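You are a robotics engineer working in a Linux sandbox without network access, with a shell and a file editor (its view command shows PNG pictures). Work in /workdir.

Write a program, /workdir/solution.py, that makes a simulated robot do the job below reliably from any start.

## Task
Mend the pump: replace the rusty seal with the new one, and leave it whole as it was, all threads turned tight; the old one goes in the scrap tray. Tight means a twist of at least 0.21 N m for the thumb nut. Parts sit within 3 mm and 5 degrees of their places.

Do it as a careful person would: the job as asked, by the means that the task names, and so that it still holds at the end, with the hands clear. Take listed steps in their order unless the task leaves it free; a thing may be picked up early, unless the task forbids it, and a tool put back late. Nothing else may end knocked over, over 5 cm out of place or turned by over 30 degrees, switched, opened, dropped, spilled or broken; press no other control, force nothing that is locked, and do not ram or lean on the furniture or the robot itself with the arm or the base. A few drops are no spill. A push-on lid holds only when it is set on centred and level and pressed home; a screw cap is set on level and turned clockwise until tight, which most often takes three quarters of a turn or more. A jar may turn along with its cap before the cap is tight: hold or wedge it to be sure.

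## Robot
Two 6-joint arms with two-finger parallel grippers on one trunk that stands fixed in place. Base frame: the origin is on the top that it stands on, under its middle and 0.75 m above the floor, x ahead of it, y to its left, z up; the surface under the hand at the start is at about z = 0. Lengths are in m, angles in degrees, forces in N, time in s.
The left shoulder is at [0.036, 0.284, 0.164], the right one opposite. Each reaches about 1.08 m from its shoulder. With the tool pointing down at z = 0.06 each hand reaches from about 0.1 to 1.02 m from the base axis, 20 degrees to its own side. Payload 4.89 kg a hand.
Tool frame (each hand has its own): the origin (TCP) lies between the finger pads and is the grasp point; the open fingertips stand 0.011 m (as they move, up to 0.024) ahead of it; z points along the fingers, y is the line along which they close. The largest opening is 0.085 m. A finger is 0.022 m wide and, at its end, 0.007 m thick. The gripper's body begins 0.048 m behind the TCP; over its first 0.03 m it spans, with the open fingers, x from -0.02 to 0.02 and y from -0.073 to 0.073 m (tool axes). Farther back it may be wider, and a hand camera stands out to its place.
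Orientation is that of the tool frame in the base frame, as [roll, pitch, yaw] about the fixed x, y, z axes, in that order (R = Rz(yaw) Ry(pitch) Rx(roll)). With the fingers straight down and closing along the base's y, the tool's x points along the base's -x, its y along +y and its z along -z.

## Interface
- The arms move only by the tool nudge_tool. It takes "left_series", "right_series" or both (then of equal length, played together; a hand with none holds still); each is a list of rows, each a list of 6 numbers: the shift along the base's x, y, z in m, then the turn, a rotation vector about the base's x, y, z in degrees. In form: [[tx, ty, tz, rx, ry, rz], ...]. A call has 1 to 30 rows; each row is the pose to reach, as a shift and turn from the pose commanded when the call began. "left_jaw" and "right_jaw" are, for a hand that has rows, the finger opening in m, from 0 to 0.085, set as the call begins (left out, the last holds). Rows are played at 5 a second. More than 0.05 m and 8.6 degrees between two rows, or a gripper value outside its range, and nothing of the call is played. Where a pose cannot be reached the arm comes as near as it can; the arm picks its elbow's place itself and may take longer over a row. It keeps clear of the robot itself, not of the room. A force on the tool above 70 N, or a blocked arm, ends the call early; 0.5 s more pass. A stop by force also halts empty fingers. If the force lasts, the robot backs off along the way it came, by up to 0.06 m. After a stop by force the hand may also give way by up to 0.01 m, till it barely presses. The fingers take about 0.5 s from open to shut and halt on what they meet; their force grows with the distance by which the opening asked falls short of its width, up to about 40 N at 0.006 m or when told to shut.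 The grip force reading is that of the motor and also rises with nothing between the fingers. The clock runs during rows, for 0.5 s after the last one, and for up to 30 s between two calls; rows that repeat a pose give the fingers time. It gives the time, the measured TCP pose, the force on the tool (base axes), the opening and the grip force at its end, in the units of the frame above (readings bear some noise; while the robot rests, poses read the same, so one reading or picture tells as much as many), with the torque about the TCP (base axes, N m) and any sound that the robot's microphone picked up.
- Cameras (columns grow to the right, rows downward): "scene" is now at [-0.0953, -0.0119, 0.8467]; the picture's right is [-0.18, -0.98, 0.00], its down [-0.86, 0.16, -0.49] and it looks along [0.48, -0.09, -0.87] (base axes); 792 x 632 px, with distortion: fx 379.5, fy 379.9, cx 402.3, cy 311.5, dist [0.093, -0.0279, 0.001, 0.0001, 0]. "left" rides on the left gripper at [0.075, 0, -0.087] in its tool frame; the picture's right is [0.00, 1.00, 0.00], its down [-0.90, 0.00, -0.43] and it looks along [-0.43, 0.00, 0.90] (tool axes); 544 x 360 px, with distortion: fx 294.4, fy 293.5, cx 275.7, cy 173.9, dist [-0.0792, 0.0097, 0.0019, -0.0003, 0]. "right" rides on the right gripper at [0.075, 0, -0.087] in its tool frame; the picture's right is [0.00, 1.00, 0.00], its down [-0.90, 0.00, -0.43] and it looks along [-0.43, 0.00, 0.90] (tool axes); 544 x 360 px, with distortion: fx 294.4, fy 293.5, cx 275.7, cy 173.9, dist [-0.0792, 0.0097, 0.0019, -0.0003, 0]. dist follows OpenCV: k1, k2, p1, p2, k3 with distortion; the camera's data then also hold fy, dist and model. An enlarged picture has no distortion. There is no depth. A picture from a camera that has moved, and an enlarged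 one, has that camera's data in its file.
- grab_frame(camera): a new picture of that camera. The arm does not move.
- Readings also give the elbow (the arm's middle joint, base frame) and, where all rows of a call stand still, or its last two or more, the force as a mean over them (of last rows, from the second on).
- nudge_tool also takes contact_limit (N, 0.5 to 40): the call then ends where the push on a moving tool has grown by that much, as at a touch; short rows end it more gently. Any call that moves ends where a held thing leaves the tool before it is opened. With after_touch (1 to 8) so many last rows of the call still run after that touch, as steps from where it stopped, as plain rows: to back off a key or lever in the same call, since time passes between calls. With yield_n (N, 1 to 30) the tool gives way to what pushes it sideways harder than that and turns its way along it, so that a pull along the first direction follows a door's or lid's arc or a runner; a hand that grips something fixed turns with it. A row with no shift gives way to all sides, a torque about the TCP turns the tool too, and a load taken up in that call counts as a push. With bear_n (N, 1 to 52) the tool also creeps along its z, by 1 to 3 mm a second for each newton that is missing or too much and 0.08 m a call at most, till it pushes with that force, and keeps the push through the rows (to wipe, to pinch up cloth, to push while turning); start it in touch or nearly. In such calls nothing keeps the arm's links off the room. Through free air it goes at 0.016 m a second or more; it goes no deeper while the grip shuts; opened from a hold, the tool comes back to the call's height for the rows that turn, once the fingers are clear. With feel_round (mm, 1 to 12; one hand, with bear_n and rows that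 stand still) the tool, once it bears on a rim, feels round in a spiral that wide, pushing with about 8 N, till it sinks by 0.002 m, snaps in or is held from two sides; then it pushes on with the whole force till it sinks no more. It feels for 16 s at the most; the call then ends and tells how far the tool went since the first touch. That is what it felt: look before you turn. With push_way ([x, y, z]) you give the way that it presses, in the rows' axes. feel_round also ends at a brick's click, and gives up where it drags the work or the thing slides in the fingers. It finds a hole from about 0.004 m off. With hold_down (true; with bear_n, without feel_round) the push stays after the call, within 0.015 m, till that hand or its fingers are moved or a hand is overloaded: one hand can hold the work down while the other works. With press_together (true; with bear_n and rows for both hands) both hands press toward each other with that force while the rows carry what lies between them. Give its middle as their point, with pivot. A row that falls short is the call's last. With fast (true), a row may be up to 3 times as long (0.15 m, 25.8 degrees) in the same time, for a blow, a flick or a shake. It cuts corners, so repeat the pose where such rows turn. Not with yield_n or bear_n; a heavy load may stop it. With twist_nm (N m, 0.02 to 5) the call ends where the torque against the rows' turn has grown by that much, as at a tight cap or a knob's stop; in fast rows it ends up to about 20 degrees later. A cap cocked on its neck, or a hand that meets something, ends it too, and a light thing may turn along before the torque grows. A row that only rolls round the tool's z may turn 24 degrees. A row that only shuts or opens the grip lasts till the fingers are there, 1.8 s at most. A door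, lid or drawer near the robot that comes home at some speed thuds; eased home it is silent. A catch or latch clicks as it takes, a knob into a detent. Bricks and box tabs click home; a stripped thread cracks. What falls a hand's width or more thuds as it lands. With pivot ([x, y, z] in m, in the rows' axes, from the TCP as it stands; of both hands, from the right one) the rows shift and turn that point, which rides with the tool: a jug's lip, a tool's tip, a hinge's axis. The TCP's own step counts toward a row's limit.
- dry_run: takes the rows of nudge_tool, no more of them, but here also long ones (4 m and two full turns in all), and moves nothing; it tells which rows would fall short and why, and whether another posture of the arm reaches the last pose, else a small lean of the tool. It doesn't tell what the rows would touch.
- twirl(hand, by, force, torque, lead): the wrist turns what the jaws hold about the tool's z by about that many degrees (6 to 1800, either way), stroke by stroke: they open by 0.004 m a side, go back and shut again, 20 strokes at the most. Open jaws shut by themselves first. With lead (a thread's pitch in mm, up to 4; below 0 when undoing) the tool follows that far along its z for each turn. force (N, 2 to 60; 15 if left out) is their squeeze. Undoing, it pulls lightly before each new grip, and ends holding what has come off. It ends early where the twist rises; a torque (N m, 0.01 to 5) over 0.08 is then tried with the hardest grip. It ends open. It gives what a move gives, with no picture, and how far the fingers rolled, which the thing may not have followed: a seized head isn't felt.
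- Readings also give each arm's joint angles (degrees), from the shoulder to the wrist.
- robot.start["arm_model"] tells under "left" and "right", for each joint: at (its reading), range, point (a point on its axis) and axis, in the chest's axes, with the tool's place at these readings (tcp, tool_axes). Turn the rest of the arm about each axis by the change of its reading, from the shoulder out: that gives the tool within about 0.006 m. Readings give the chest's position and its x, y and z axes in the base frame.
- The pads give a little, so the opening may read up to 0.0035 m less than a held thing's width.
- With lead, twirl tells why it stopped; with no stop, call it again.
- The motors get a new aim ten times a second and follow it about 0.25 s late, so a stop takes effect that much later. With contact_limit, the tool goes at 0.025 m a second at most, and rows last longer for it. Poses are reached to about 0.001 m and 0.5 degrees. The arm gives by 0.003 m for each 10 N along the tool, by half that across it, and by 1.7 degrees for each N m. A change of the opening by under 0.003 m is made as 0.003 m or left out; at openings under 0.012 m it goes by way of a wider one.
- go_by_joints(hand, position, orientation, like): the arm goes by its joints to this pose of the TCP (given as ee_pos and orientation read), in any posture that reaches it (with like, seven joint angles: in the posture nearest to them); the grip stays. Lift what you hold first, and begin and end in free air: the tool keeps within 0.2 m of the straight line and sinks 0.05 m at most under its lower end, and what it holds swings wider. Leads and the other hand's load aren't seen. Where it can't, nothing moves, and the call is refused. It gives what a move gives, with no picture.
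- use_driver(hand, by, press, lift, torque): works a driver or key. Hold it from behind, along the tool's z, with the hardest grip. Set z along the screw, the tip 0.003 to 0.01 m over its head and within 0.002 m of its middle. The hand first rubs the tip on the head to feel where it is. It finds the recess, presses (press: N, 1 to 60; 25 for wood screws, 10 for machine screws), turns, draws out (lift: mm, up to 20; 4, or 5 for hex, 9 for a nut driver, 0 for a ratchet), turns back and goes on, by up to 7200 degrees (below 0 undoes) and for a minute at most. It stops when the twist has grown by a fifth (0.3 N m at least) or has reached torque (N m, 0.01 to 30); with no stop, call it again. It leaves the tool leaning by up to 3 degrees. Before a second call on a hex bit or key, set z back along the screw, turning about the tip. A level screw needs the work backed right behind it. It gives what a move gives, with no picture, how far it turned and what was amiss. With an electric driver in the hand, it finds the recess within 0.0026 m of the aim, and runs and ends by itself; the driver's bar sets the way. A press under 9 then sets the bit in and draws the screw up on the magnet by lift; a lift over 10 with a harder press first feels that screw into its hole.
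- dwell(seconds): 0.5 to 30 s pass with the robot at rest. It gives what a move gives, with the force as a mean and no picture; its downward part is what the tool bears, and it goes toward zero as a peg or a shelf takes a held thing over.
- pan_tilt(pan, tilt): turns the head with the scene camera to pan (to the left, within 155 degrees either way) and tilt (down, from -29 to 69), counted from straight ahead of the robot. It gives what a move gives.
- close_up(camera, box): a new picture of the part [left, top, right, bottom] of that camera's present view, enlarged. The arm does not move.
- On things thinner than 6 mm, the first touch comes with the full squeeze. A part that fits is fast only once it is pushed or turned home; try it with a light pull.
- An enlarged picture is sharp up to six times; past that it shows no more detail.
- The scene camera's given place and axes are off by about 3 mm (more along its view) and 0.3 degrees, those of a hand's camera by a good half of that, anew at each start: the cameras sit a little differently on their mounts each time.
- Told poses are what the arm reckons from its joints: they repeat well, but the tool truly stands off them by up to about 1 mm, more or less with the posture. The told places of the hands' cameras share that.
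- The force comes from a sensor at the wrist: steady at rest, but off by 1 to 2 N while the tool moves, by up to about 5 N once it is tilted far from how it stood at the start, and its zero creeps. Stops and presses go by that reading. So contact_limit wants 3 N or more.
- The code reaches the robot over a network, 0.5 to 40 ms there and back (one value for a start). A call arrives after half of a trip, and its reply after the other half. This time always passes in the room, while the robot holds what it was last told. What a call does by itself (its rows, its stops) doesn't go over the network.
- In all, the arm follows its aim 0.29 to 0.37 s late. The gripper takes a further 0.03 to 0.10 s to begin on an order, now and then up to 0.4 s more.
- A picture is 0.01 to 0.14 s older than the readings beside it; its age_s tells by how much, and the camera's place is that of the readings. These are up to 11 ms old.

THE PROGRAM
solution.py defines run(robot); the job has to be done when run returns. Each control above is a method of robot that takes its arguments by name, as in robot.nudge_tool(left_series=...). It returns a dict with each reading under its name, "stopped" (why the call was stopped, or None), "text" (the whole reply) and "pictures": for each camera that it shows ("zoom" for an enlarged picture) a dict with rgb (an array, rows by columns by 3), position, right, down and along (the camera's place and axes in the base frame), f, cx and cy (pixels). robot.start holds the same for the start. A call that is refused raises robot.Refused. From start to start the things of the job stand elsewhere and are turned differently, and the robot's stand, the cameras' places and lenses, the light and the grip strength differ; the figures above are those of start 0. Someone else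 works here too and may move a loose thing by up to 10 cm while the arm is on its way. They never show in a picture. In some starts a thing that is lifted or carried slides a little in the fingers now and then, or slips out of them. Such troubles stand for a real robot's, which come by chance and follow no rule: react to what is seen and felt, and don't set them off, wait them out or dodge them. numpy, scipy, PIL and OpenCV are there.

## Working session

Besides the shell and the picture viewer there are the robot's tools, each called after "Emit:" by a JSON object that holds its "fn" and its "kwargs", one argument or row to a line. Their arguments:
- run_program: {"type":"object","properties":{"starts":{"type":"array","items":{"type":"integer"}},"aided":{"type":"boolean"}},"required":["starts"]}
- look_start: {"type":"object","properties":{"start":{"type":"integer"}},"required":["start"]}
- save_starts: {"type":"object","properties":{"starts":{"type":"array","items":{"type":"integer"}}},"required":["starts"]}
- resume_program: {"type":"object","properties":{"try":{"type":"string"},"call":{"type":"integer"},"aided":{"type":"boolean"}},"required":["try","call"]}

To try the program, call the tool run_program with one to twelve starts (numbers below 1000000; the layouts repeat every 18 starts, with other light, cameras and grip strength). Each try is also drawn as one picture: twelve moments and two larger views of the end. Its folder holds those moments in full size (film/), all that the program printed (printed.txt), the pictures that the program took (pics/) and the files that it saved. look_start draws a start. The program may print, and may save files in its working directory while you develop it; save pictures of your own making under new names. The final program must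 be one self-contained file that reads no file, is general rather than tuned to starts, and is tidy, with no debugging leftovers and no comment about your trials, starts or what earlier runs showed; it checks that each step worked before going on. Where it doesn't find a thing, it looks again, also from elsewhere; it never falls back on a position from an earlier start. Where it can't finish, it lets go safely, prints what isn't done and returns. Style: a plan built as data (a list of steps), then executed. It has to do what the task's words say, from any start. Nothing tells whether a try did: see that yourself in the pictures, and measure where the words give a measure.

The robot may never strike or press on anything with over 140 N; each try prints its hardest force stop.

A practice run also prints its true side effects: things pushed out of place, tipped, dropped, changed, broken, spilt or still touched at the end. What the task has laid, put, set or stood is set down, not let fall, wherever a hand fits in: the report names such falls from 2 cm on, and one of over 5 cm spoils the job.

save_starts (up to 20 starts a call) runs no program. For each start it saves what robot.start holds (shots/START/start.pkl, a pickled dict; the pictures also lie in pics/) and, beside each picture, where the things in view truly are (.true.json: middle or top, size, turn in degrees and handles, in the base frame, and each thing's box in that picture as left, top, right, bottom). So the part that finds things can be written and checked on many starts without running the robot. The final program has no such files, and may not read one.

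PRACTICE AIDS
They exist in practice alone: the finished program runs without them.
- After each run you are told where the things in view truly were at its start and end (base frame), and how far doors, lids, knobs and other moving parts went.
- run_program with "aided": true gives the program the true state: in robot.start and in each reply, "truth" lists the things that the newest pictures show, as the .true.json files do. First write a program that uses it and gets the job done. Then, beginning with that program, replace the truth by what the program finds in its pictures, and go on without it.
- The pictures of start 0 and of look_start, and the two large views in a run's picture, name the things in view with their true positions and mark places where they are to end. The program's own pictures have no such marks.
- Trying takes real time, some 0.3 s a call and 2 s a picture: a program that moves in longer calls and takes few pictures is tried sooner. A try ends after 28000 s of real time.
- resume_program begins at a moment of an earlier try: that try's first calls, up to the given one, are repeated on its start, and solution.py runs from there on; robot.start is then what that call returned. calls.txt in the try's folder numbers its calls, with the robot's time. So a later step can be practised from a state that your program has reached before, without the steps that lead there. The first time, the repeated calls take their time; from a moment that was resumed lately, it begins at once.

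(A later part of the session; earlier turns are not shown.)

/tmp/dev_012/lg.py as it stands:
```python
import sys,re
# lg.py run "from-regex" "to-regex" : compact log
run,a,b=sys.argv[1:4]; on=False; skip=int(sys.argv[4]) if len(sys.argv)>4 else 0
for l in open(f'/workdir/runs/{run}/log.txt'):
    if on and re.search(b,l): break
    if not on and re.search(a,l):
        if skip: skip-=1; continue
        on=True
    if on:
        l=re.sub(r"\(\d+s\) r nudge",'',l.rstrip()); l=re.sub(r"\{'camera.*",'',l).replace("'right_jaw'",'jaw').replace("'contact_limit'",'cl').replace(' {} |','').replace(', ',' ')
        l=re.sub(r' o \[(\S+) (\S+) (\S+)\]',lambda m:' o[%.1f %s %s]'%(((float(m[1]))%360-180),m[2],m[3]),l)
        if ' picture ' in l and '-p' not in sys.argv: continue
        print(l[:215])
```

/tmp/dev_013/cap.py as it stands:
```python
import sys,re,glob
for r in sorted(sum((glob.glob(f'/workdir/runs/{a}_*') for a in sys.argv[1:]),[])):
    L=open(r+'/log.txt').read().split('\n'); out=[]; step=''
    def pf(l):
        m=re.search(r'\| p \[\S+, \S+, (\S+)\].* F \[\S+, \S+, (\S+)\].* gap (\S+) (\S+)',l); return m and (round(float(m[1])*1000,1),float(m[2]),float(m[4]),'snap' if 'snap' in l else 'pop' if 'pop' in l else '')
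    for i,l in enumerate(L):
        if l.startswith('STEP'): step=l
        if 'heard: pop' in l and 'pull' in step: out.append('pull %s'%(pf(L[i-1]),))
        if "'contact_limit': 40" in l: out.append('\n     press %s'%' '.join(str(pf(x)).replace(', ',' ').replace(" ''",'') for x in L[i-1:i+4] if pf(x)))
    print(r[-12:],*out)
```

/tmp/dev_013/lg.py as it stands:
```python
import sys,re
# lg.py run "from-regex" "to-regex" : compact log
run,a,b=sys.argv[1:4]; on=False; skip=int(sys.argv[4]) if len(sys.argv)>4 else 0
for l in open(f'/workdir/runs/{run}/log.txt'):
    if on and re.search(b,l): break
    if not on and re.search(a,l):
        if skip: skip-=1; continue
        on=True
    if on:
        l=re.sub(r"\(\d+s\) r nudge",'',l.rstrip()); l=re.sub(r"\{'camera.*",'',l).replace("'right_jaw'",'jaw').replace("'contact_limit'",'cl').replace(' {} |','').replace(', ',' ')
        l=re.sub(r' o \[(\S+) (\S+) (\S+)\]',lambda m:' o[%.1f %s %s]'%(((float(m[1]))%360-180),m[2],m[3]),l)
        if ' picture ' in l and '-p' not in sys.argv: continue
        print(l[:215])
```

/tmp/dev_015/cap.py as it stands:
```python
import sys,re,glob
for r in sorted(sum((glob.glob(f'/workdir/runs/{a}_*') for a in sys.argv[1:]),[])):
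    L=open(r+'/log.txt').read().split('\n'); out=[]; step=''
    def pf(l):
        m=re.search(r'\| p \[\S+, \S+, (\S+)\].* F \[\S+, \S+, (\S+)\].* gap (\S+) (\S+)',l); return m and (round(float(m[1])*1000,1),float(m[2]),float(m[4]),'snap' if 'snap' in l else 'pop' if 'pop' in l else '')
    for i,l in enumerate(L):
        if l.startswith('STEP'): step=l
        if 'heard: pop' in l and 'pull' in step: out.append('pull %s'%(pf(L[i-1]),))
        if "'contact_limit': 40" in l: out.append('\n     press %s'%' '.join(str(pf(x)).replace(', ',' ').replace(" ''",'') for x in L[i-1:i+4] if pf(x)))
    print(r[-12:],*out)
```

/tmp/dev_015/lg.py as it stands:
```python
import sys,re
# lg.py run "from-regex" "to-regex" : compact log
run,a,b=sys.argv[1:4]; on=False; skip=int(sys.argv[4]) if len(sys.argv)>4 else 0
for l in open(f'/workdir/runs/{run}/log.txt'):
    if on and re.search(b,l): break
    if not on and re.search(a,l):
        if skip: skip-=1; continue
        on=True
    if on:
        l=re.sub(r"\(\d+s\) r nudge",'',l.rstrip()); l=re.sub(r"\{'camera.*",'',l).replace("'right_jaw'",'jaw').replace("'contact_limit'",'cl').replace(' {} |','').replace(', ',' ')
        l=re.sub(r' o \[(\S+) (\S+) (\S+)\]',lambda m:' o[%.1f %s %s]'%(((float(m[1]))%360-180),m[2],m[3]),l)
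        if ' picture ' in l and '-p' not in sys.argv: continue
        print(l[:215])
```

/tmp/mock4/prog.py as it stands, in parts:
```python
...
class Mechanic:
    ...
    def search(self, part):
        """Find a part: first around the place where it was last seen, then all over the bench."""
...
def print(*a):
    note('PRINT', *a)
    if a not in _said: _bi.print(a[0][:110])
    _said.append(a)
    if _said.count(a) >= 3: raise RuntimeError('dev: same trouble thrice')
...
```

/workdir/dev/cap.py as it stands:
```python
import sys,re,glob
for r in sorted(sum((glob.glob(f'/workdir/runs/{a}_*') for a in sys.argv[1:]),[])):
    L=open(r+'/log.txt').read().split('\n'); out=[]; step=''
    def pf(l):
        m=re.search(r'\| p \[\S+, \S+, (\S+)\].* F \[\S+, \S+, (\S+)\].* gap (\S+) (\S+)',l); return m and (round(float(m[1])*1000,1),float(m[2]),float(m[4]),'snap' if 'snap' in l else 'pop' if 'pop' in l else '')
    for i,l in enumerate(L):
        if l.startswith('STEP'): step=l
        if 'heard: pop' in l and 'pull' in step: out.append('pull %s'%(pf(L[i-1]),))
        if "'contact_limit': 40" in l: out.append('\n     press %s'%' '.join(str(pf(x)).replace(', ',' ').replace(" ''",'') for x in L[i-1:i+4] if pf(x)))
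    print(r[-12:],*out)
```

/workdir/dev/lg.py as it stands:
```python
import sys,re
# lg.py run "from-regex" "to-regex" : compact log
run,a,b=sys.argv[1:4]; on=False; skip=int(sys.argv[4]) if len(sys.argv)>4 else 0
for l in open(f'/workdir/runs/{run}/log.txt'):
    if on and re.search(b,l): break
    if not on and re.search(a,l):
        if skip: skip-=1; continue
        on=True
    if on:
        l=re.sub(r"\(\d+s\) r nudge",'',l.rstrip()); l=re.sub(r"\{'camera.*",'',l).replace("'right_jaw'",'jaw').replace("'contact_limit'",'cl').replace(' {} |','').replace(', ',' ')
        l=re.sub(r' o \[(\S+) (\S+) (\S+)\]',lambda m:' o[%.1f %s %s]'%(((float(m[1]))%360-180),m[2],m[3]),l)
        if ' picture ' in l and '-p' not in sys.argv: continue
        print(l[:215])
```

Emit:
{"fn": "run_program", "kwargs": {
  "starts": [300,301,302,303,304,305,306,307,308,309,310,311],
  "aided": false
}}

```text
start 300: the program ran to its end; ended at 1448 s after 1053 calls; force stops 0; side effects: none; picture: runs/016_start300/film.png
truly, at the start (base frame, m): new seal middle [0.075, 0.145, 0.006], turned 147.0 degrees; pump cover middle [0.204, 0.1, 0.176], turned -90.0 degrees; thumb nut middle [0.164, 0.154, 0.169], turned -90.0 degrees; thumb nut middle [0.164, 0.046, 0.169], turned -90.0 degrees; pump scrap top [0.205, -0.23, 0.004], turned -90.0 degrees; leaflet middle [0.432, 0.371, 0.133], turned -78.0 degrees; spare pump motor middle [0.196, 0.089, 0.09], turned -90.0 degrees
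truly, at the end (base frame, m): diffuser plate middle [0.196, 0.1, 0.158], turned -90.0 degrees; pump cover middle [0.204, 0.1, 0.176], turned -90.0 degrees; shaft cap middle [0.195, 0.1, 0.165], turned -90.0 degrees; thumb nut middle [0.257, 0.1, 0.169], turned -11.0 degrees; thumb nut middle [0.163, 0.153, 0.169], turned 115.0 degrees; thumb nut middle [0.164, 0.046, 0.169], turned 102.0 degrees; rusty seal middle [0.221, -0.229, 0.01], turned -90.0 degrees; pump scrap top [0.205, -0.23, 0.004], turned -90.0 degrees; scrap tray middle [0.205, -0.23, 0.014], turned -90.0 degrees
take out the impeller: the impeller slipped out of the fingers
screw nut 1 tight: the nut 1 slipped out of the fingers
The pump is mended.

start 301: the program ran to its end; ended at 1230 s after 856 calls; force stops 0; side effects: none; picture: runs/016_start301/film.png
truly, at the start (base frame, m): new seal middle [0.327, -0.037, 0.006], turned -18.0 degrees; pump cover middle [0.204, 0.15, 0.176], turned -90.0 degrees; thumb nut middle [0.257, 0.15, 0.169], turned -90.0 degrees; thumb nut middle [0.164, 0.204, 0.169], turned -90.0 degrees; thumb nut middle [0.164, 0.096, 0.169], turned -90.0 degrees; pump scrap top [0.205, -0.18, 0.004], turned -90.0 degrees; leaflet middle [0.39, 0.486, 0.133], turned -87.0 degrees
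truly, at the end (base frame, m): diffuser plate middle [0.195, 0.15, 0.158], turned -90.0 degrees; pump cover middle [0.204, 0.15, 0.176], turned -90.0 degrees; shaft cap middle [0.195, 0.15, 0.165], turned -90.0 degrees; thumb nut middle [0.257, 0.15, 0.169], turned 97.0 degrees; thumb nut middle [0.164, 0.204, 0.169], turned -13.0 degrees; thumb nut middle [0.164, 0.096, 0.169], turned 63.0 degrees; rusty seal middle [0.207, -0.182, 0.01], turned -90.0 degrees; pump scrap top [0.205, -0.18, 0.004], turned -90.0 degrees; scrap tray middle [0.205, -0.18, 0.014], turned -90.0 degrees
unscrew nut 2: the nut 2 slipped out of the fingers
The pump is mended.

start 302: the program ran to its end; ended at 1197 s after 852 calls; force stops 0; side effects: none; picture: runs/016_start302/film.png
truly, at the start (base frame, m): new seal middle [-0.002, -0.194, 0.006], turned -136.0 degrees; pump cover middle [0.154, 0.0, 0.176], turned -90.0 degrees; thumb nut middle [0.207, 0.0, 0.169], turned -90.0 degrees; thumb nut middle [0.114, 0.054, 0.169], turned -90.0 degrees; thumb nut middle [0.114, -0.054, 0.169], turned -90.0 degrees; spares box middle [0.505, -0.44, 0.035], turned -96.0 degrees
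truly, at the end (base frame, m): diffuser plate middle [0.145, 0.0, 0.158], turned -90.0 degrees; pump cover middle [0.155, 0.0, 0.176], turned -90.0 degrees; shaft cap middle [0.145, 0.0, 0.165], turned -90.0 degrees; thumb nut middle [0.207, 0.0, 0.169], turned 82.0 degrees; thumb nut middle [0.114, 0.054, 0.169], turned 119.0 degrees; thumb nut middle [0.114, -0.054, 0.169], turned 89.0 degrees; rusty seal middle [0.21, -0.174, 0.01], turned -90.0 degrees; pump scrap top [0.205, -0.174, 0.004], turned 66.0 degrees; scrap tray middle [0.205, -0.174, 0.014], turned 66.0 degrees
The pump is mended.

start 303: the program ran to its end; ended at 1183 s after 803 calls; force stops 0; side effects: none; picture: runs/016_start303/film.png
truly, at the start (base frame, m): new seal middle [0.216, -0.006, 0.006], turned 140.0 degrees; pump cover middle [0.204, 0.15, 0.176], turned -90.0 degrees; thumb nut middle [0.257, 0.15, 0.169], turned -90.0 degrees; thumb nut middle [0.164, 0.204, 0.169], turned -90.0 degrees; thumb nut middle [0.164, 0.096, 0.169], turned -90.0 degrees; leaflet middle [0.427, 0.461, 0.133], turned -73.0 degrees; spare pump motor middle [0.196, 0.139, 0.09], turned -90.0 degrees
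truly, at the end (base frame, m): diffuser plate middle [0.195, 0.15, 0.158], turned -90.0 degrees; pump cover middle [0.204, 0.151, 0.176], turned -90.0 degrees; shaft cap middle [0.195, 0.15, 0.165], turned -90.0 degrees; thumb nut middle [0.257, 0.15, 0.169], turned 94.0 degrees; thumb nut middle [0.164, 0.204, 0.169], turned 116.0 degrees; thumb nut middle [0.164, 0.096, 0.169], turned 103.0 degrees; rusty seal middle [0.077, -0.146, 0.01], turned -90.0 degrees; pump scrap top [0.077, -0.146, 0.004], turned -166.0 degrees
The pump is mended.

start 304: the program ran to its end; ended at 1197 s after 869 calls; force stops 0; side effects: none; picture: runs/016_start304/film.png
truly, at the start (base frame, m): new seal middle [0.072, 0.093, 0.006], turned 169.0 degrees; pump cover middle [0.204, 0.05, 0.176], turned -90.0 degrees; thumb nut middle [0.257, 0.05, 0.169], turned -90.0 degrees; thumb nut middle [0.164, 0.104, 0.169], turned -90.0 degrees; thumb nut middle [0.164, -0.004, 0.169], turned -90.0 degrees; pump scrap top [0.205, -0.28, 0.004], turned -90.0 degrees; leaflet middle [0.423, 0.215, 0.133], turned -92.0 degrees
truly, at the end (base frame, m): diffuser plate middle [0.196, 0.05, 0.158], turned -90.0 degrees; pump cover middle [0.205, 0.05, 0.176], turned -91.0 degrees; shaft cap middle [0.196, 0.05, 0.165], turned -90.0 degrees; thumb nut middle [0.258, 0.049, 0.169], turned 90.0 degrees; thumb nut middle [0.165, 0.104, 0.169], turned 137.0 degrees; thumb nut middle [0.164, -0.004, 0.169], turned 90.0 degrees; rusty seal middle [0.208, -0.278, 0.01], turned -90.0 degrees; pump scrap top [0.205, -0.28, 0.004], turned -90.0 degrees
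fit the diffuser: the diffuser is not where it was
The pump is mended.

start 305: the program ran to its end; ended at 1167 s after 809 calls; force stops 0; side effects: none; picture: runs/016_start305/film.png
truly, at the start (base frame, m): new seal middle [0.271, -0.1, 0.006], turned -28.0 degrees; pump cover middle [0.204, 0.1, 0.176], turned -90.0 degrees; thumb nut middle [0.257, 0.1, 0.169], turned -90.0 degrees; thumb nut middle [0.164, 0.154, 0.169], turned -90.0 degrees; thumb nut middle [0.164, 0.046, 0.169], turned -90.0 degrees; pump scrap top [0.205, -0.23, 0.004], turned -90.0 degrees; leaflet middle [0.442, 0.392, 0.133], turned -103.0 degrees
truly, at the end (base frame, m): diffuser plate middle [0.195, 0.1, 0.158], turned -90.0 degrees; pump cover middle [0.204, 0.101, 0.176], turned -90.0 degrees; shaft cap middle [0.195, 0.1, 0.165], turned -90.0 degrees; thumb nut middle [0.257, 0.1, 0.169], turned 92.0 degrees; thumb nut middle [0.164, 0.154, 0.169], turned 115.0 degrees; thumb nut middle [0.164, 0.046, 0.169], turned 87.0 degrees; rusty seal middle [0.221, -0.229, 0.01], turned -90.0 degrees; pump scrap top [0.205, -0.23, 0.004], turned -90.0 degrees; scrap tray middle [0.205, -0.23, 0.014], turned -90.0 degrees
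The pump is mended.

start 306: the program ran to its end; ended at 1189 s after 833 calls; force stops 0; side effects: none; picture: runs/016_start306/film.png
truly, at the start (base frame, m): new seal middle [0.097, -0.118, 0.006], turned -12.0 degrees; pump cover middle [0.154, 0.1, 0.176], turned -90.0 degrees; shaft cap middle [0.145, 0.1, 0.165], turned -90.0 degrees; thumb nut middle [0.207, 0.1, 0.169], turned -90.0 degrees; thumb nut middle [0.114, 0.154, 0.169], turned -90.0 degrees; thumb nut middle [0.114, 0.046, 0.169], turned -90.0 degrees; pump scrap top [0.155, -0.23, 0.004], turned -90.0 degrees; leaflet middle [0.357, 0.308, 0.133], turned -88.0 degrees; spares box middle [0.505, -0.34, 0.035], turned -96.0 degrees
truly, at the end (base frame, m): diffuser plate middle [0.146, 0.1, 0.158], turned -90.0 degrees; pump cover middle [0.154, 0.1, 0.176], turned -90.0 degrees; shaft cap middle [0.145, 0.1, 0.165], turned -90.0 degrees; thumb nut middle [0.207, 0.1, 0.169], turned 92.0 degrees; thumb nut middle [0.114, 0.154, 0.169], turned 117.0 degrees; thumb nut middle [0.114, 0.046, 0.169], turned 67.0 degrees; rusty seal middle [0.158, -0.23, 0.01], turned -90.0 degrees; pump scrap top [0.155, -0.23, 0.004], turned -90.0 degrees; spares box middle [0.505, -0.34, 0.035], turned -96.0 degrees
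The pump is mended.

start 307: the program ran to its end; ended at 1257 s after 866 calls; force stops 0; side effects: none; picture: runs/016_start307/film.png
truly, at the start (base frame, m): new seal middle [0.258, -0.127, 0.006], turned 113.0 degrees; pump cover middle [0.204, 0.05, 0.176], turned -90.0 degrees; shaft cap middle [0.195, 0.05, 0.165], turned -90.0 degrees; thumb nut middle [0.257, 0.05, 0.169], turned -90.0 degrees; thumb nut middle [0.164, 0.104, 0.169], turned -90.0 degrees; thumb nut middle [0.164, -0.004, 0.169], turned -90.0 degrees; pump scrap top [0.205, -0.28, 0.004], turned -90.0 degrees; leaflet middle [0.43, 0.355, 0.133], turned -91.0 degrees; spares box middle [0.555, -0.39, 0.035], turned -96.0 degrees
truly, at the end (base frame, m): diffuser plate middle [0.197, 0.048, 0.158], turned -93.0 degrees; pump cover middle [0.207, 0.048, 0.176], turned -93.0 degrees; shaft cap middle [0.197, 0.048, 0.165], turned -92.0 degrees; thumb nut middle [0.259, 0.045, 0.169], turned 76.0 degrees; thumb nut middle [0.169, 0.104, 0.169], turned 125.0 degrees; thumb nut middle [0.163, -0.004, 0.169], turned 92.0 degrees; rusty seal middle [0.209, -0.278, 0.01], turned -90.0 degrees; pump scrap top [0.205, -0.28, 0.004], turned -90.0 degrees
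screw nut 1 tight: the nut 1 is not where it was
The pump is mended.

start 308: the program ran to its end; ended at 1183 s after 800 calls; force stops 0; side effects: none; picture: runs/016_start308/film.png
truly, at the start (base frame, m): new seal middle [0.088, 0.171, 0.006], turned -123.0 degrees; pump cover middle [0.204, 0.1, 0.176], turned -90.0 degrees; thumb nut middle [0.257, 0.1, 0.169], turned -90.0 degrees; thumb nut middle [0.164, 0.154, 0.169], turned -90.0 degrees; thumb nut middle [0.164, 0.046, 0.169], turned -90.0 degrees; spare pump motor middle [0.196, 0.089, 0.09], turned -90.0 degrees; leaflet middle [0.422, 0.36, 0.133], turned -94.0 degrees; scrap tray middle [0.167, -0.083, 0.014], turned -124.0 degrees
truly, at the end (base frame, m): diffuser plate middle [0.196, 0.1, 0.158], turned -90.0 degrees; pump cover middle [0.204, 0.1, 0.176], turned -90.0 degrees; shaft cap middle [0.195, 0.1, 0.165], turned -90.0 degrees; thumb nut middle [0.257, 0.1, 0.169], turned 81.0 degrees; thumb nut middle [0.164, 0.154, 0.169], turned 117.0 degrees; thumb nut middle [0.164, 0.046, 0.169], turned 75.0 degrees; rusty seal middle [0.17, -0.082, 0.01], turned -90.0 degrees; pump scrap top [0.167, -0.083, 0.004], turned -124.0 degrees
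The pump is mended.

start 309: the program ran to its end; ended at 1148 s after 800 calls; force stops 0; side effects: none; picture: runs/016_start309/film.png
truly, at the start (base frame, m): new seal middle [0.344, 0.208, 0.006], turned 106.0 degrees; diffuser plate middle [0.195, 0.15, 0.158], turned -90.0 degrees; pump cover middle [0.204, 0.15, 0.176], turned -90.0 degrees; shaft cap middle [0.195, 0.15, 0.165], turned -90.0 degrees; thumb nut middle [0.257, 0.15, 0.169], turned -90.0 degrees; thumb nut middle [0.164, 0.204, 0.169], turned -90.0 degrees; thumb nut middle [0.164, 0.096, 0.169], turned -90.0 degrees; leaflet middle [0.5, 0.313, 0.133], turned -89.0 degrees; spare pump motor middle [0.196, 0.139, 0.09], turned -90.0 degrees
truly, at the end (base frame, m): new seal middle [0.195, 0.151, 0.131], turned 121.0 degrees; diffuser plate middle [0.195, 0.151, 0.158], turned -90.0 degrees; pump cover middle [0.204, 0.15, 0.176], turned -89.0 degrees; shaft cap middle [0.195, 0.15, 0.165], turned -90.0 degrees; thumb nut middle [0.257, 0.151, 0.169], turned 87.0 degrees; thumb nut middle [0.164, 0.204, 0.169], turned 115.0 degrees; thumb nut middle [0.164, 0.096, 0.169], turned 102.0 degrees
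The pump is mended.

start 310: the program ran to its end; ended at 1166 s after 805 calls; force stops 0; side effects: none; picture: runs/016_start310/film.png
truly, at the start (base frame, m): new seal middle [0.258, -0.096, 0.006], turned 155.0 degrees; diffuser plate middle [0.195, 0.1, 0.158], turned -90.0 degrees; pump cover middle [0.204, 0.1, 0.176], turned -90.0 degrees; shaft cap middle [0.195, 0.1, 0.165], turned -90.0 degrees; thumb nut middle [0.257, 0.1, 0.169], turned -90.0 degrees; thumb nut middle [0.164, 0.154, 0.169], turned -90.0 degrees; thumb nut middle [0.164, 0.046, 0.169], turned -90.0 degrees; pump scrap top [0.205, -0.23, 0.004], turned -90.0 degrees; leaflet middle [0.466, 0.287, 0.133], turned -71.0 degrees; spare pump motor middle [0.196, 0.089, 0.09], turned -90.0 degrees
truly, at the end (base frame, m): diffuser plate middle [0.195, 0.1, 0.158], turned -90.0 degrees; pump cover middle [0.204, 0.1, 0.176], turned -90.0 degrees; shaft cap middle [0.195, 0.1, 0.165], turned -90.0 degrees; thumb nut middle [0.257, 0.1, 0.169], turned 94.0 degrees; thumb nut middle [0.164, 0.154, 0.169], turned 114.0 degrees; thumb nut middle [0.164, 0.046, 0.169], turned 73.0 degrees; rusty seal middle [0.225, -0.229, 0.01], turned -90.0 degrees; pump scrap top [0.205, -0.23, 0.004], turned -90.0 degrees; scrap tray middle [0.205, -0.23, 0.014], turned -90.0 degrees
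The pump is mended.

start 311: the program ran to its end; ended at 1385 s after 991 calls; force stops 0; side effects: none; picture: runs/016_start311/film.png
truly, at the start (base frame, m): new seal middle [0.031, -0.206, 0.006], turned -1.0 degrees; diffuser plate middle [0.195, 0.1, 0.158], turned -90.0 degrees; pump cover middle [0.204, 0.1, 0.176], turned -90.0 degrees; shaft cap middle [0.195, 0.1, 0.165], turned -90.0 degrees; thumb nut middle [0.257, 0.1, 0.169], turned -90.0 degrees; thumb nut middle [0.164, 0.154, 0.169], turned -90.0 degrees; thumb nut middle [0.164, 0.046, 0.169], turned -90.0 degrees; pump scrap top [0.215, -0.095, 0.004], turned -32.0 degrees; leaflet middle [0.467, 0.293, 0.133], turned -88.0 degrees; spares box middle [0.555, -0.34, 0.035], turned -96.0 degrees
truly, at the end (base frame, m): diffuser plate middle [0.195, 0.1, 0.158], turned -90.0 degrees; pump cover middle [0.205, 0.1, 0.176], turned -90.0 degrees; shaft cap middle [0.195, 0.1, 0.165], turned -90.0 degrees; thumb nut middle [0.257, 0.1, 0.169], turned 88.0 degrees; thumb nut middle [0.164, 0.154, 0.169], turned 114.0 degrees; thumb nut middle [0.164, 0.046, 0.169], turned 98.0 degrees; rusty seal middle [0.219, -0.094, 0.01], turned -99.0 degrees; pump scrap top [0.215, -0.095, 0.004], turned -32.0 degrees
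unscrew nut 1: the nut 1 slipped out of the fingers
The pump is mended.
```

```bash
cd /workdir; python dev/cap.py 016; cat > dev/tight.py <<'E'
import sys,re,glob
for r in sorted(sum((glob.glob(f'/workdir/runs/{a}_*') for a in sys.argv[1:]),[])):
    out=[]; step=''; cur=[]
    for l in open(r+'/log.txt'):
        if l.startswith('STEP'):
            if cur: out.append(' '.join(cur))
            cur=[]; step=l
        if 'twist_nm' in l and 'STOP' in l:
            m=re.search(r'p \[\S+, \S+, (\S+)\].* T \[\S+, \S+, (\S+)\].* q6 (\S+) STOP stopped in row (\d+)',l); cur.append('z%.1f T%s r%s'%(float(m[1])*1000,m[2],m[4]))
    print(r[-3:],' | '.join(out))
E
python dev/tight.py 016; grep -hE "pump True" runs/016_start307/log.txt | awk '{print $3,$4,$6}' | uniq | tr '\n' ';'
```

```text
016_start300 pull (183.8, -11.4, 40.0, '') 
     press (211.1 1.0 32.2) (195.0 3.5 29.4 'snap') (226.0 0.6 32.0) (225.9 0.0 32.3) (224.8 0.6 0.2)
016_start301 pull (183.6, -11.8, 41.2, '') 
     press (210.4 1.0 32.6) (195.8 2.6 31.0 'snap') (225.4 -0.4 33.0) (225.2 0.8 32.8) (225.1 0.8 0.2)
016_start302 pull (183.5, -19.6, 42.4, '') 
     press (210.6 0.5 34.2) (195.9 3.2 32.7 'snap') (225.3 0.2 34.3) (225.0 0.4 34.7) (224.9 0.5 0.0)
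016_start303 pull (183.6, -12.8, 49.2, '') 
     press (211.0 0.0 39.8) (196.0 2.4 39.3 'snap') (225.8 -0.6 39.3) (225.5 -0.1 38.9) (224.6 -0.1 0.2)
016_start304 pull (183.8, -22.6, 45.8, '') 
     press (211.3 0.5 37.2) (195.3 2.9 35.8 'snap') (225.4 -0.2 36.5) (225.3 -0.1 36.9) (225.3 -0.4 0.1)
016_start305 pull (183.5, -19.0, 36.1, '') 
     press (212.2 0.7 30.1) (195.4 3.0 26.5 'snap') (226.8 -0.4 29.7) (226.8 -0.3 29.5) (224.8 -0.3 0.1)
016_start306 pull (183.9, -14.1, 46.3, '') 
     press (209.7 0.4 37.9) (195.6 2.0 37.0 'snap') (225.0 -0.5 38.1) (225.0 -0.2 38.3) (225.0 0.0 0.1)
016_start307 pull (184.1, -14.9, 39.0, '') 
     press (211.4 0.6 31.4) (195.3 3.5 29.1 'snap') (225.0 -0.5 31.8) (225.6 -0.2 31.1) (225.1 0.1 0.1)
016_start308 pull (183.7, -15.5, 43.4, '') 
     press (211.2 0.3 34.3) (195.3 2.0 33.4 'snap') (225.4 -0.5 35.5) (225.7 0.1 34.4) (224.9 0.3 0.1)
016_start309 pull (184.0, -12.6, 45.8, '') 
     press (210.6 0.2 36.8) (195.7 3.8 35.8 'snap') (224.7 -0.3 37.0) (224.8 0.1 37.1) (224.7 0.1 0.0)
016_start310 pull (183.6, -15.7, 38.8, '') 
     press (211.0 0.8 31.5) (195.8 3.7 28.7 'snap') (225.8 -0.5 31.5) (225.6 0.1 31.4) (224.7 0.5 0.1)
016_start311 pull (183.6, -18.9, 41.0, '') 
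     press (210.4 0.5 32.8) (195.7 3.7 30.7 'snap') (225.8 -0.3 33.0) (225.4 0.3 32.7) (224.4 0.3 0.1)
300 z187.5 T-0.27 r18 z187.0 T-0.13 r3 | z188.0 T-0.33 r17 z187.8 T-0.38 r4 | z187.7 T-0.35 r19 z187.5 T-0.1 r3
301 z187.8 T-0.35 r19 z186.9 T-0.14 r3 | z186.6 T-0.27 r21 z186.4 T-0.34 r3 | z187.3 T-0.41 r18 z186.4 T-0.48 r4
302 z187.7 T-0.32 r19 z186.9 T-0.21 r3 | z187.9 T-0.34 r17 z187.9 T-0.34 r4 | z187.2 T-0.41 r19 z187.7 T-0.24 r3
303 z186.8 T-0.29 r19 z186.5 T-0.18 r3 | z187.2 T-0.33 r17 z186.7 T-0.39 r4 | z186.6 T-0.27 r18 z186.3 T-0.12 r3
304 z187.5 T-0.31 r19 z187.3 T-0.15 r3 | z188.1 T-0.39 r19 z187.8 T-0.2 r3 | z187.8 T-0.28 r18 z186.4 T-0.3 r4
305 z187.1 T-0.3 r19 z186.3 T-0.17 r3 | z187.4 T-0.13 r19 z186.7 T-0.42 r4 | z186.7 T-0.05 r18 z186.4 T-0.32 r5
306 z188.0 T-0.26 r19 z188.0 T-0.28 r5 | z187.7 T-0.4 r17 z187.1 T-0.45 r4 | z187.9 T-0.35 r17 z187.8 T-0.43 r4
307 z187.7 T-0.41 r24 z186.8 T-0.16 r3 | z187.7 T-0.26 r19 z186.8 T-0.04 r3 | z187.9 T-0.32 r18 z187.6 T-0.21 r3
308 z188.0 T-0.37 r20 z187.7 T-0.26 r3 | z187.8 T-0.38 r17 z187.2 T-0.38 r4 | z187.6 T-0.17 r18 z186.5 T-0.18 r4
309 z188.1 T-0.27 r18 z188.2 T-0.15 r3 | z186.8 T-0.36 r17 z186.3 T-0.42 r4 | z187.8 T-0.35 r19 z187.3 T-0.19 r3
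310 z187.3 T-0.34 r19 z187.5 T-0.14 r3 | z187.3 T-0.34 r17 z186.8 T-0.4 r4 | z188.1 T-0.31 r19 z187.1 T-0.27 r3
311 z188.0 T-0.28 r18 z187.7 T-0.29 r4 | z188.2 T-0.37 r17 z188.1 T-0.43 r4 | z187.3 T-0.38 r19 z187.6 T-0.22 r3
([198.0, 50.0, -4.0000000000000195);[196.3, 51.5] -0.93;[195.3, 49.9] -0.05;[195.3, 49.9] -0.04;[195.3, 49.9] -0.03;[195.3, 49.8] -0.04;[195.2, 49.9] 0.00;[195.4, 50.0] 0.02;[195.3, 50.0] -0.02;[195.2, 50.0] -0.01;[195.2, 49.9] -0.04;[195.4, 49.9] -0.06;[195.4, 49.8] -0.02;[195.2, 49.9] 0.01;[195.1, 49.8] -0.00;[195.3, 49.9] -0.05;[195.1, 49.9] 0.01;[195.2, 49.7] 0.01;[195.3, 49.9] 0.00;[195.4, 49.8] -0.04;[195.1, 50.0] -0.01;[195.3, 49.8] -0.03;[195.7, 50.1] -0.10;[195.7, 50.5] -0.18;[197.7, 48.9] -3.14;[197.9, 48.8] -3.20;[197.7, 49.1] -3.06;[197.7, 48.8] -3.00;[198.1, 49.1] -2.86;[197.6, 48.3] -3.20;
```

View /workdir/runs/016_start307/film.png

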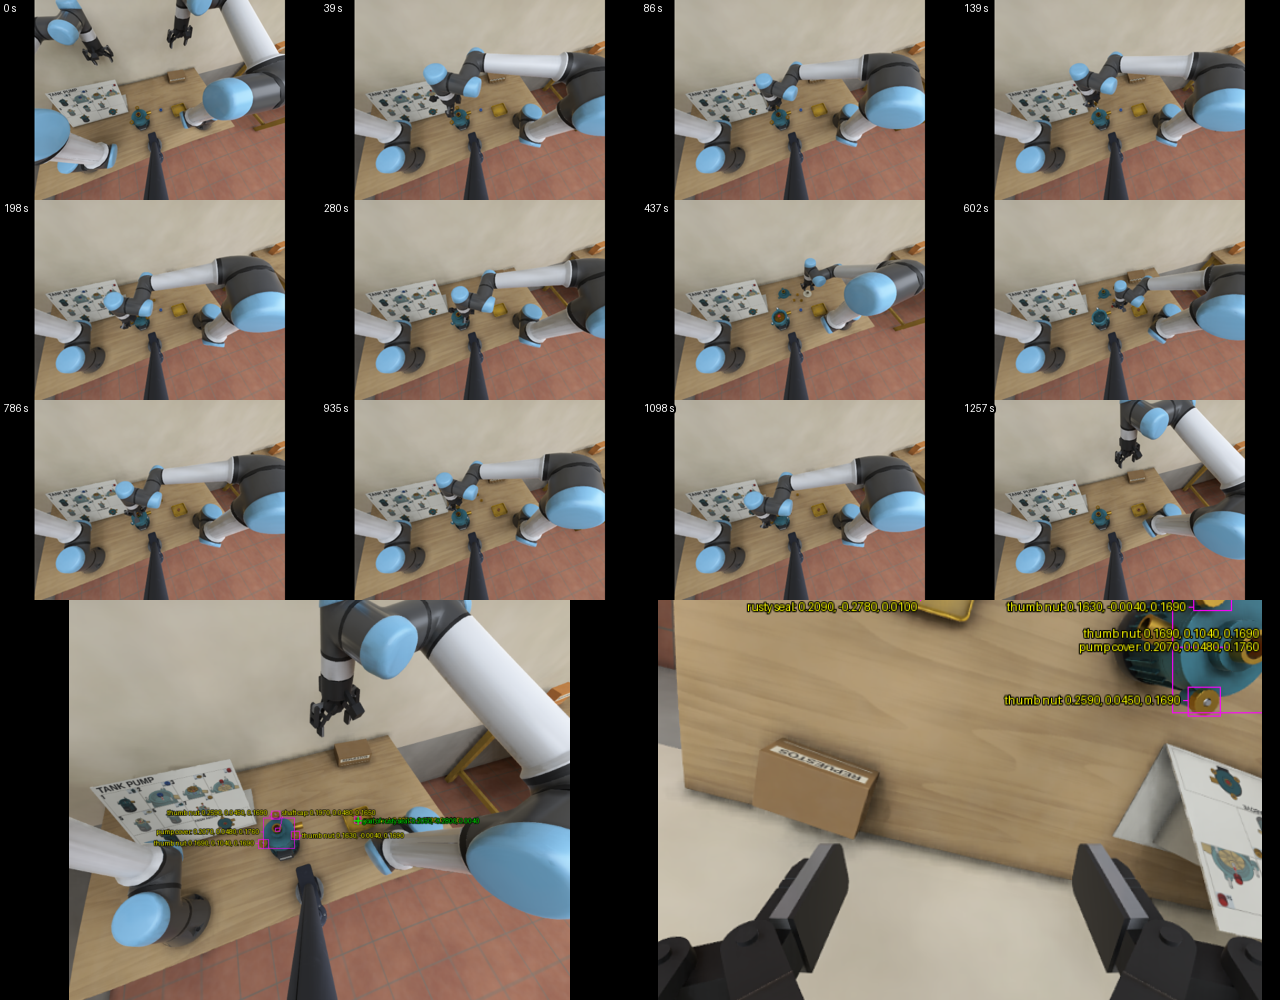

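```bash
cd /workdir; python dev/lg.py 016_start307 "STEP.*screw nut 1 tight" "STEP.*nut 2 tight" 1 | grep -v "dry (" | cut -c1-170 | tail -48
```

```text
  #660 t=880 n=22 p [0.2294 0.0464 0.2995] o[9.8 13.0 -141.9] F [0.4 0.5 0.1] T [-0.05 0.04 -0.01] gap 0.0853 0.1 q6 23.3
  #661 t=881 n=6 p [0.2226 0.045 0.3001] o[-0.1 20.0 -180.0] F [0.2 0.2 0.5] T [0.01 0.04 0.0] gap 0.0853 0.1 q6 62.3
  #662 t=882 n=2 {jaw: 0.085} | p [0.2228 0.0456 0.2892] o[0.0 20.0 -180.0] F [-0.1 0.5 0.9] T [-0.05 0.01 -0.01] gap 0.0853 0.1 q6 62.3
   chose [279.0 12.9 289.4] yaw -60 lean 20 dry 168
  #667 t=887 n=20 p [0.2793 0.013 0.2898] o[0.1 19.9 -60.1] F [0.1 0.2 -0.3] T [-0.04 0.01 -0.01] gap 0.0853 0.0 q6 -82.6
   chose [263.5 82.9 289.4] yaw 85 lean 20 dry 171
  #672 t=892 n=22 p [0.2675 0.064 0.2891] o[10.8 2.8 142.8] F [0.0 -0.3 -0.2] T [0.04 -0.02 -0.02] gap 0.0853 0.1 q6 91.1
  #673 t=895 n=9 p [0.263 0.0826 0.2895] o[0.1 19.8 84.8] F [-0.2 -0.2 0.1] T [0.03 -0.05 0.0] gap 0.0853 0.0 q6 154.3
   confirm nut 1 True [259.3 45.3 168.4] tilt 0.7 yaw -0.1 share 0.81 n 304 col 0.91
  #676 t=902 n=2 p [0.2629 0.0827 0.295] o[0.1 19.7 84.9] F [0.1 0.1 0.1] T [-0.02 -0.02 -0.03] gap 0.0853 0.0 q6 154.2
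  #677 t=907 n=21 p [0.2612 0.0635 0.2953] o[3.1 -9.3 -114.1] F [0.2 0.7 0.2] T [-0.11 0.01 -0.02] gap 0.0853 0.1 q6 -10.9
  #678 t=911 n=21 p [0.2594 0.0456 0.296] o[0.2 0.2 39.5] F [0.4 0.3 -0.2] T [-0.04 0.05 -0.02] gap 0.0853 0.1 q6 -168.2
  #679 t=912 n=1 {jaw: 0.0413} | p [0.2594 0.0456 0.296] o[0.2 0.1 39.5] F [0.4 0.5 -0.1] T [-0.07 0.05 -0.01] gap 0.0418 0.1 q6 -168.1
   confirm nut 1 True [259.0 45.1 168.4] tilt 0.7 yaw -0.1 share 0.78 n 101 col 0.99
  #681 t=914 n=3 p [0.2593 0.0455 0.2354] o[0.2 0.2 39.5] F [-0.4 0.5 0.3] T [-0.09 -0.07 -0.02] gap 0.0418 0.2 q6 -168.1
   confirm nut 1 True [259.4 45.1 168.4] tilt 0.7 yaw -0.1 share 0.79 n 100 col 0.97
  #683 t=917 n=11 {cl: 6} | p [0.2596 0.0455 0.1954] o[-0.3 -0.1 39.5] F [0.2 0.0 0.6] T [0.0 0.01 -0.01] gap 0.0418 0.1 q6 -167.9
   confirm nut 1 True [258.9 45.1 168.4] tilt 0.7 yaw -0.1 share 0.81 n 101 col 0.97
  #685 t=921 n=16 {'twist_nm': 0.3 jaw: 0.0} | p [0.259 0.0458 0.1945] o[0.0 -0.2 63.3] F [-3.0 1.2 0.6] T [-0.02 -0.05 0.01] gap 0.0276 39.1 q6 168.1
  #686 t=922 n=1 {jaw: 0.0363} | p [0.2602 0.0453 0.1944] o[0.0 -0.2 63.3] F [0.0 0.6 0.2] T [-0.07 -0.02 -0.01] gap 0.0369 0.0 q6 168.1
  #687 t=926 n=16 p [0.26 0.0456 0.1941] o[-0.4 0.0 39.7] F [0.1 -0.3 0.1] T [0.02 -0.02 -0.01] gap 0.0369 0.0 q6 -168.1
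  #688 t=930 n=16 {'twist_nm': 0.3 jaw: 0.0} | p [0.2594 0.0461 0.1932] o[-0.1 -0.2 63.2] F [-3.5 1.4 0.3] T [0.03 -0.1 0.0] gap 0.026 39.0 q6 168.3
  #689 t=931 n=1 {jaw: 0.0363} | p [0.2599 0.0458 0.1932] o[-0.1 -0.2 63.6] F [-0.4 0.0 0.3] T [0.01 -0.08 -0.03] gap 0.036 0.0 q6 167.9
  #690 t=935 n=16 p [0.2599 0.046 0.1928] o[-0.1 0.2 39.5] F [0.2 0.5 -0.4] T [-0.08 0.02 -0.03] gap 0.036 0.0 q6 -168.0
  #691 t=939 n=16 {'twist_nm': 0.3 jaw: 0.0} | p [0.2593 0.0461 0.1916] o[0.0 0.1 63.5] F [-2.5 1.2 0.3] T [0.07 -0.07 0.0] gap 0.0279 38.1 q6 168.1
  #692 t=940 n=1 {jaw: 0.0363} | p [0.2605 0.0457 0.1917] o[0.0 0.0 63.4] F [-0.6 0.5 0.2] T [-0.07 -0.1 -0.03] gap 0.0369 0.0 q6 168.0
  #693 t=944 n=16 p [0.2602 0.0454 0.1915] o[-0.1 0.0 39.6] F [0.0 -0.1 0.1] T [0.01 0.0 -0.01] gap 0.0369 0.1 q6 -168.1
  #694 t=948 n=16 {'twist_nm': 0.3 jaw: 0.0} | p [0.2596 0.0462 0.1906] o[0.0 -0.3 63.5] F [-1.9 4.5 -0.4] T [-0.05 -0.02 0.0] gap 0.026 38.8 q6 168.0
  #695 t=949 n=1 {jaw: 0.0363} | p [0.2596 0.0462 0.1906] o[0.0 -0.2 63.3] F [-0.1 -0.1 -0.3] T [0.0 -0.04 -0.02] gap 0.036 0.1 q6 168.2
  #696 t=953 n=16 p [0.2599 0.0451 0.1903] o[-0.1 0.0 39.7] F [-0.4 0.2 0.1] T [-0.03 -0.08 0.01] gap 0.036 0.0 q6 -168.2
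  #697 t=957 n=16 {'twist_nm': 0.3 jaw: 0.0} | p [0.2593 0.0458 0.1891] o[0.0 -0.1 63.5] F [-3.3 0.5 -0.1] T [0.01 -0.12 0.01] gap 0.0279 38.6 q6 168.0
  #698 t=958 n=1 {jaw: 0.0363} | p [0.2603 0.0456 0.1893] o[0.0 -0.1 63.4] F [-0.1 0.1 0.1] T [-0.05 -0.05 -0.01] gap 0.0369 0.0 q6 168.0
  #699 t=962 n=16 p [0.2602 0.0455 0.1898] o[-0.3 0.1 39.5] F [-0.1 0.3 -0.2] T [-0.04 -0.03 -0.02] gap 0.0369 0.0 q6 -168.0
  #700 t=969 n=29 {'twist_nm': 0.3 jaw: 0.0} | p [0.2587 0.0459 0.1889] o[0.0 -0.2 119.5] F [-2.7 0.5 2.8] T [-0.01 0.24 0.0] gap 0.026 38.6 q6 112.0
  #701 t=970 n=1 {jaw: 0.0363} | p [0.2598 0.0457 0.188] o[-0.2 0.0 119.4] F [0.1 0.5 -0.2] T [-0.06 0.01 -0.02] gap 0.036 0.1 q6 112.1
  #702 t=973 n=14 p [0.2597 0.0456 0.1882] o[-0.2 0.1 39.6] F [-0.1 0.4 0.1] T [-0.06 -0.04 -0.01] gap 0.036 0.1 q6 -168.1
  #703 t=979 n=29 {'twist_nm': 0.3 jaw: 0.0} | p [0.2593 0.0452 0.1877] o[-0.2 -0.3 -171.4] F [1.0 0.1 0.3] T [-0.06 0.0 -0.41] gap 0.0257 38.3 q6 42.7 STOP stopped in ro
  #704 t=980 n=1 {jaw: 0.0363} | p [0.2593 0.0452 0.1876] o[-0.2 -0.3 -170.9] F [0.3 0.2 0.3] T [-0.01 0.02 -0.01] gap 0.036 0.1 q6 42.2
  #705 t=983 n=11 p [0.2594 0.0452 0.1875] o[0.4 0.2 40.1] F [-0.2 0.3 0.4] T [-0.03 -0.03 0.0] gap 0.036 0.1 q6 -168.8
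  #706 t=984 n=29 {'twist_nm': 0.3 jaw: 0.0} | p [0.2593 0.0451 0.1868] o[0.3 0.3 38.9] F [-0.6 0.2 -0.2] T [0.0 -0.07 -0.16] gap 0.0276 38.7 q6 -167.6 STOP stopped in ro
  #707 t=985 n=1 {jaw: 0.0363} | p [0.2592 0.0452 0.1876] o[0.3 0.3 39.2] F [-0.1 0.1 0.2] T [-0.02 -0.02 -0.01] gap 0.0363 0.1 q6 -167.9
  #708 t=987 n=5 p [0.2591 0.0452 0.2375] o[0.3 0.3 39.2] F [0.2 0.4 -0.6] T [-0.06 0.03 -0.02] gap 0.0363 0.0 q6 -167.9
  #711 t=991 n=16 p [0.1983 0.0488 0.2374] o[0.2 0.0 -67.4] F [0.0 0.4 0.2] T [-0.05 -0.01 -0.02] gap 0.0363 0.1 q6 -54.8
  #712 t=992 n=2 {jaw: 0.085} | p [0.1975 0.0493 0.2256] o[0.2 0.0 -67.9] F [-0.1 0.4 0.2] T [-0.05 -0.04 -0.01] gap 0.0849 0.0 q6 -54.3
  #716 t=997 n=20 p [0.1975 0.0494 0.2251] o[-0.1 0.0 133.3] F [0.0 0.4 0.5] T [-0.06 -0.02 -0.02] gap 0.0849 0.1 q6 104.5
  #717 t=1000 n=9 p [0.1974 0.0494 0.2255] o[0.1 0.1 70.0] F [0.3 0.4 0.0] T [-0.04 0.03 -0.02] gap 0.0849 0.1 q6 167.8
   pump True [197.9 48.8] yaw -3.20 share 0.66 worst 0.64 n 1959 views 2
   confirm nut 1 True [259.4 45.2 161.0] tilt 0.5 yaw -3.2 share 0.83 n 191 col 0.93
```

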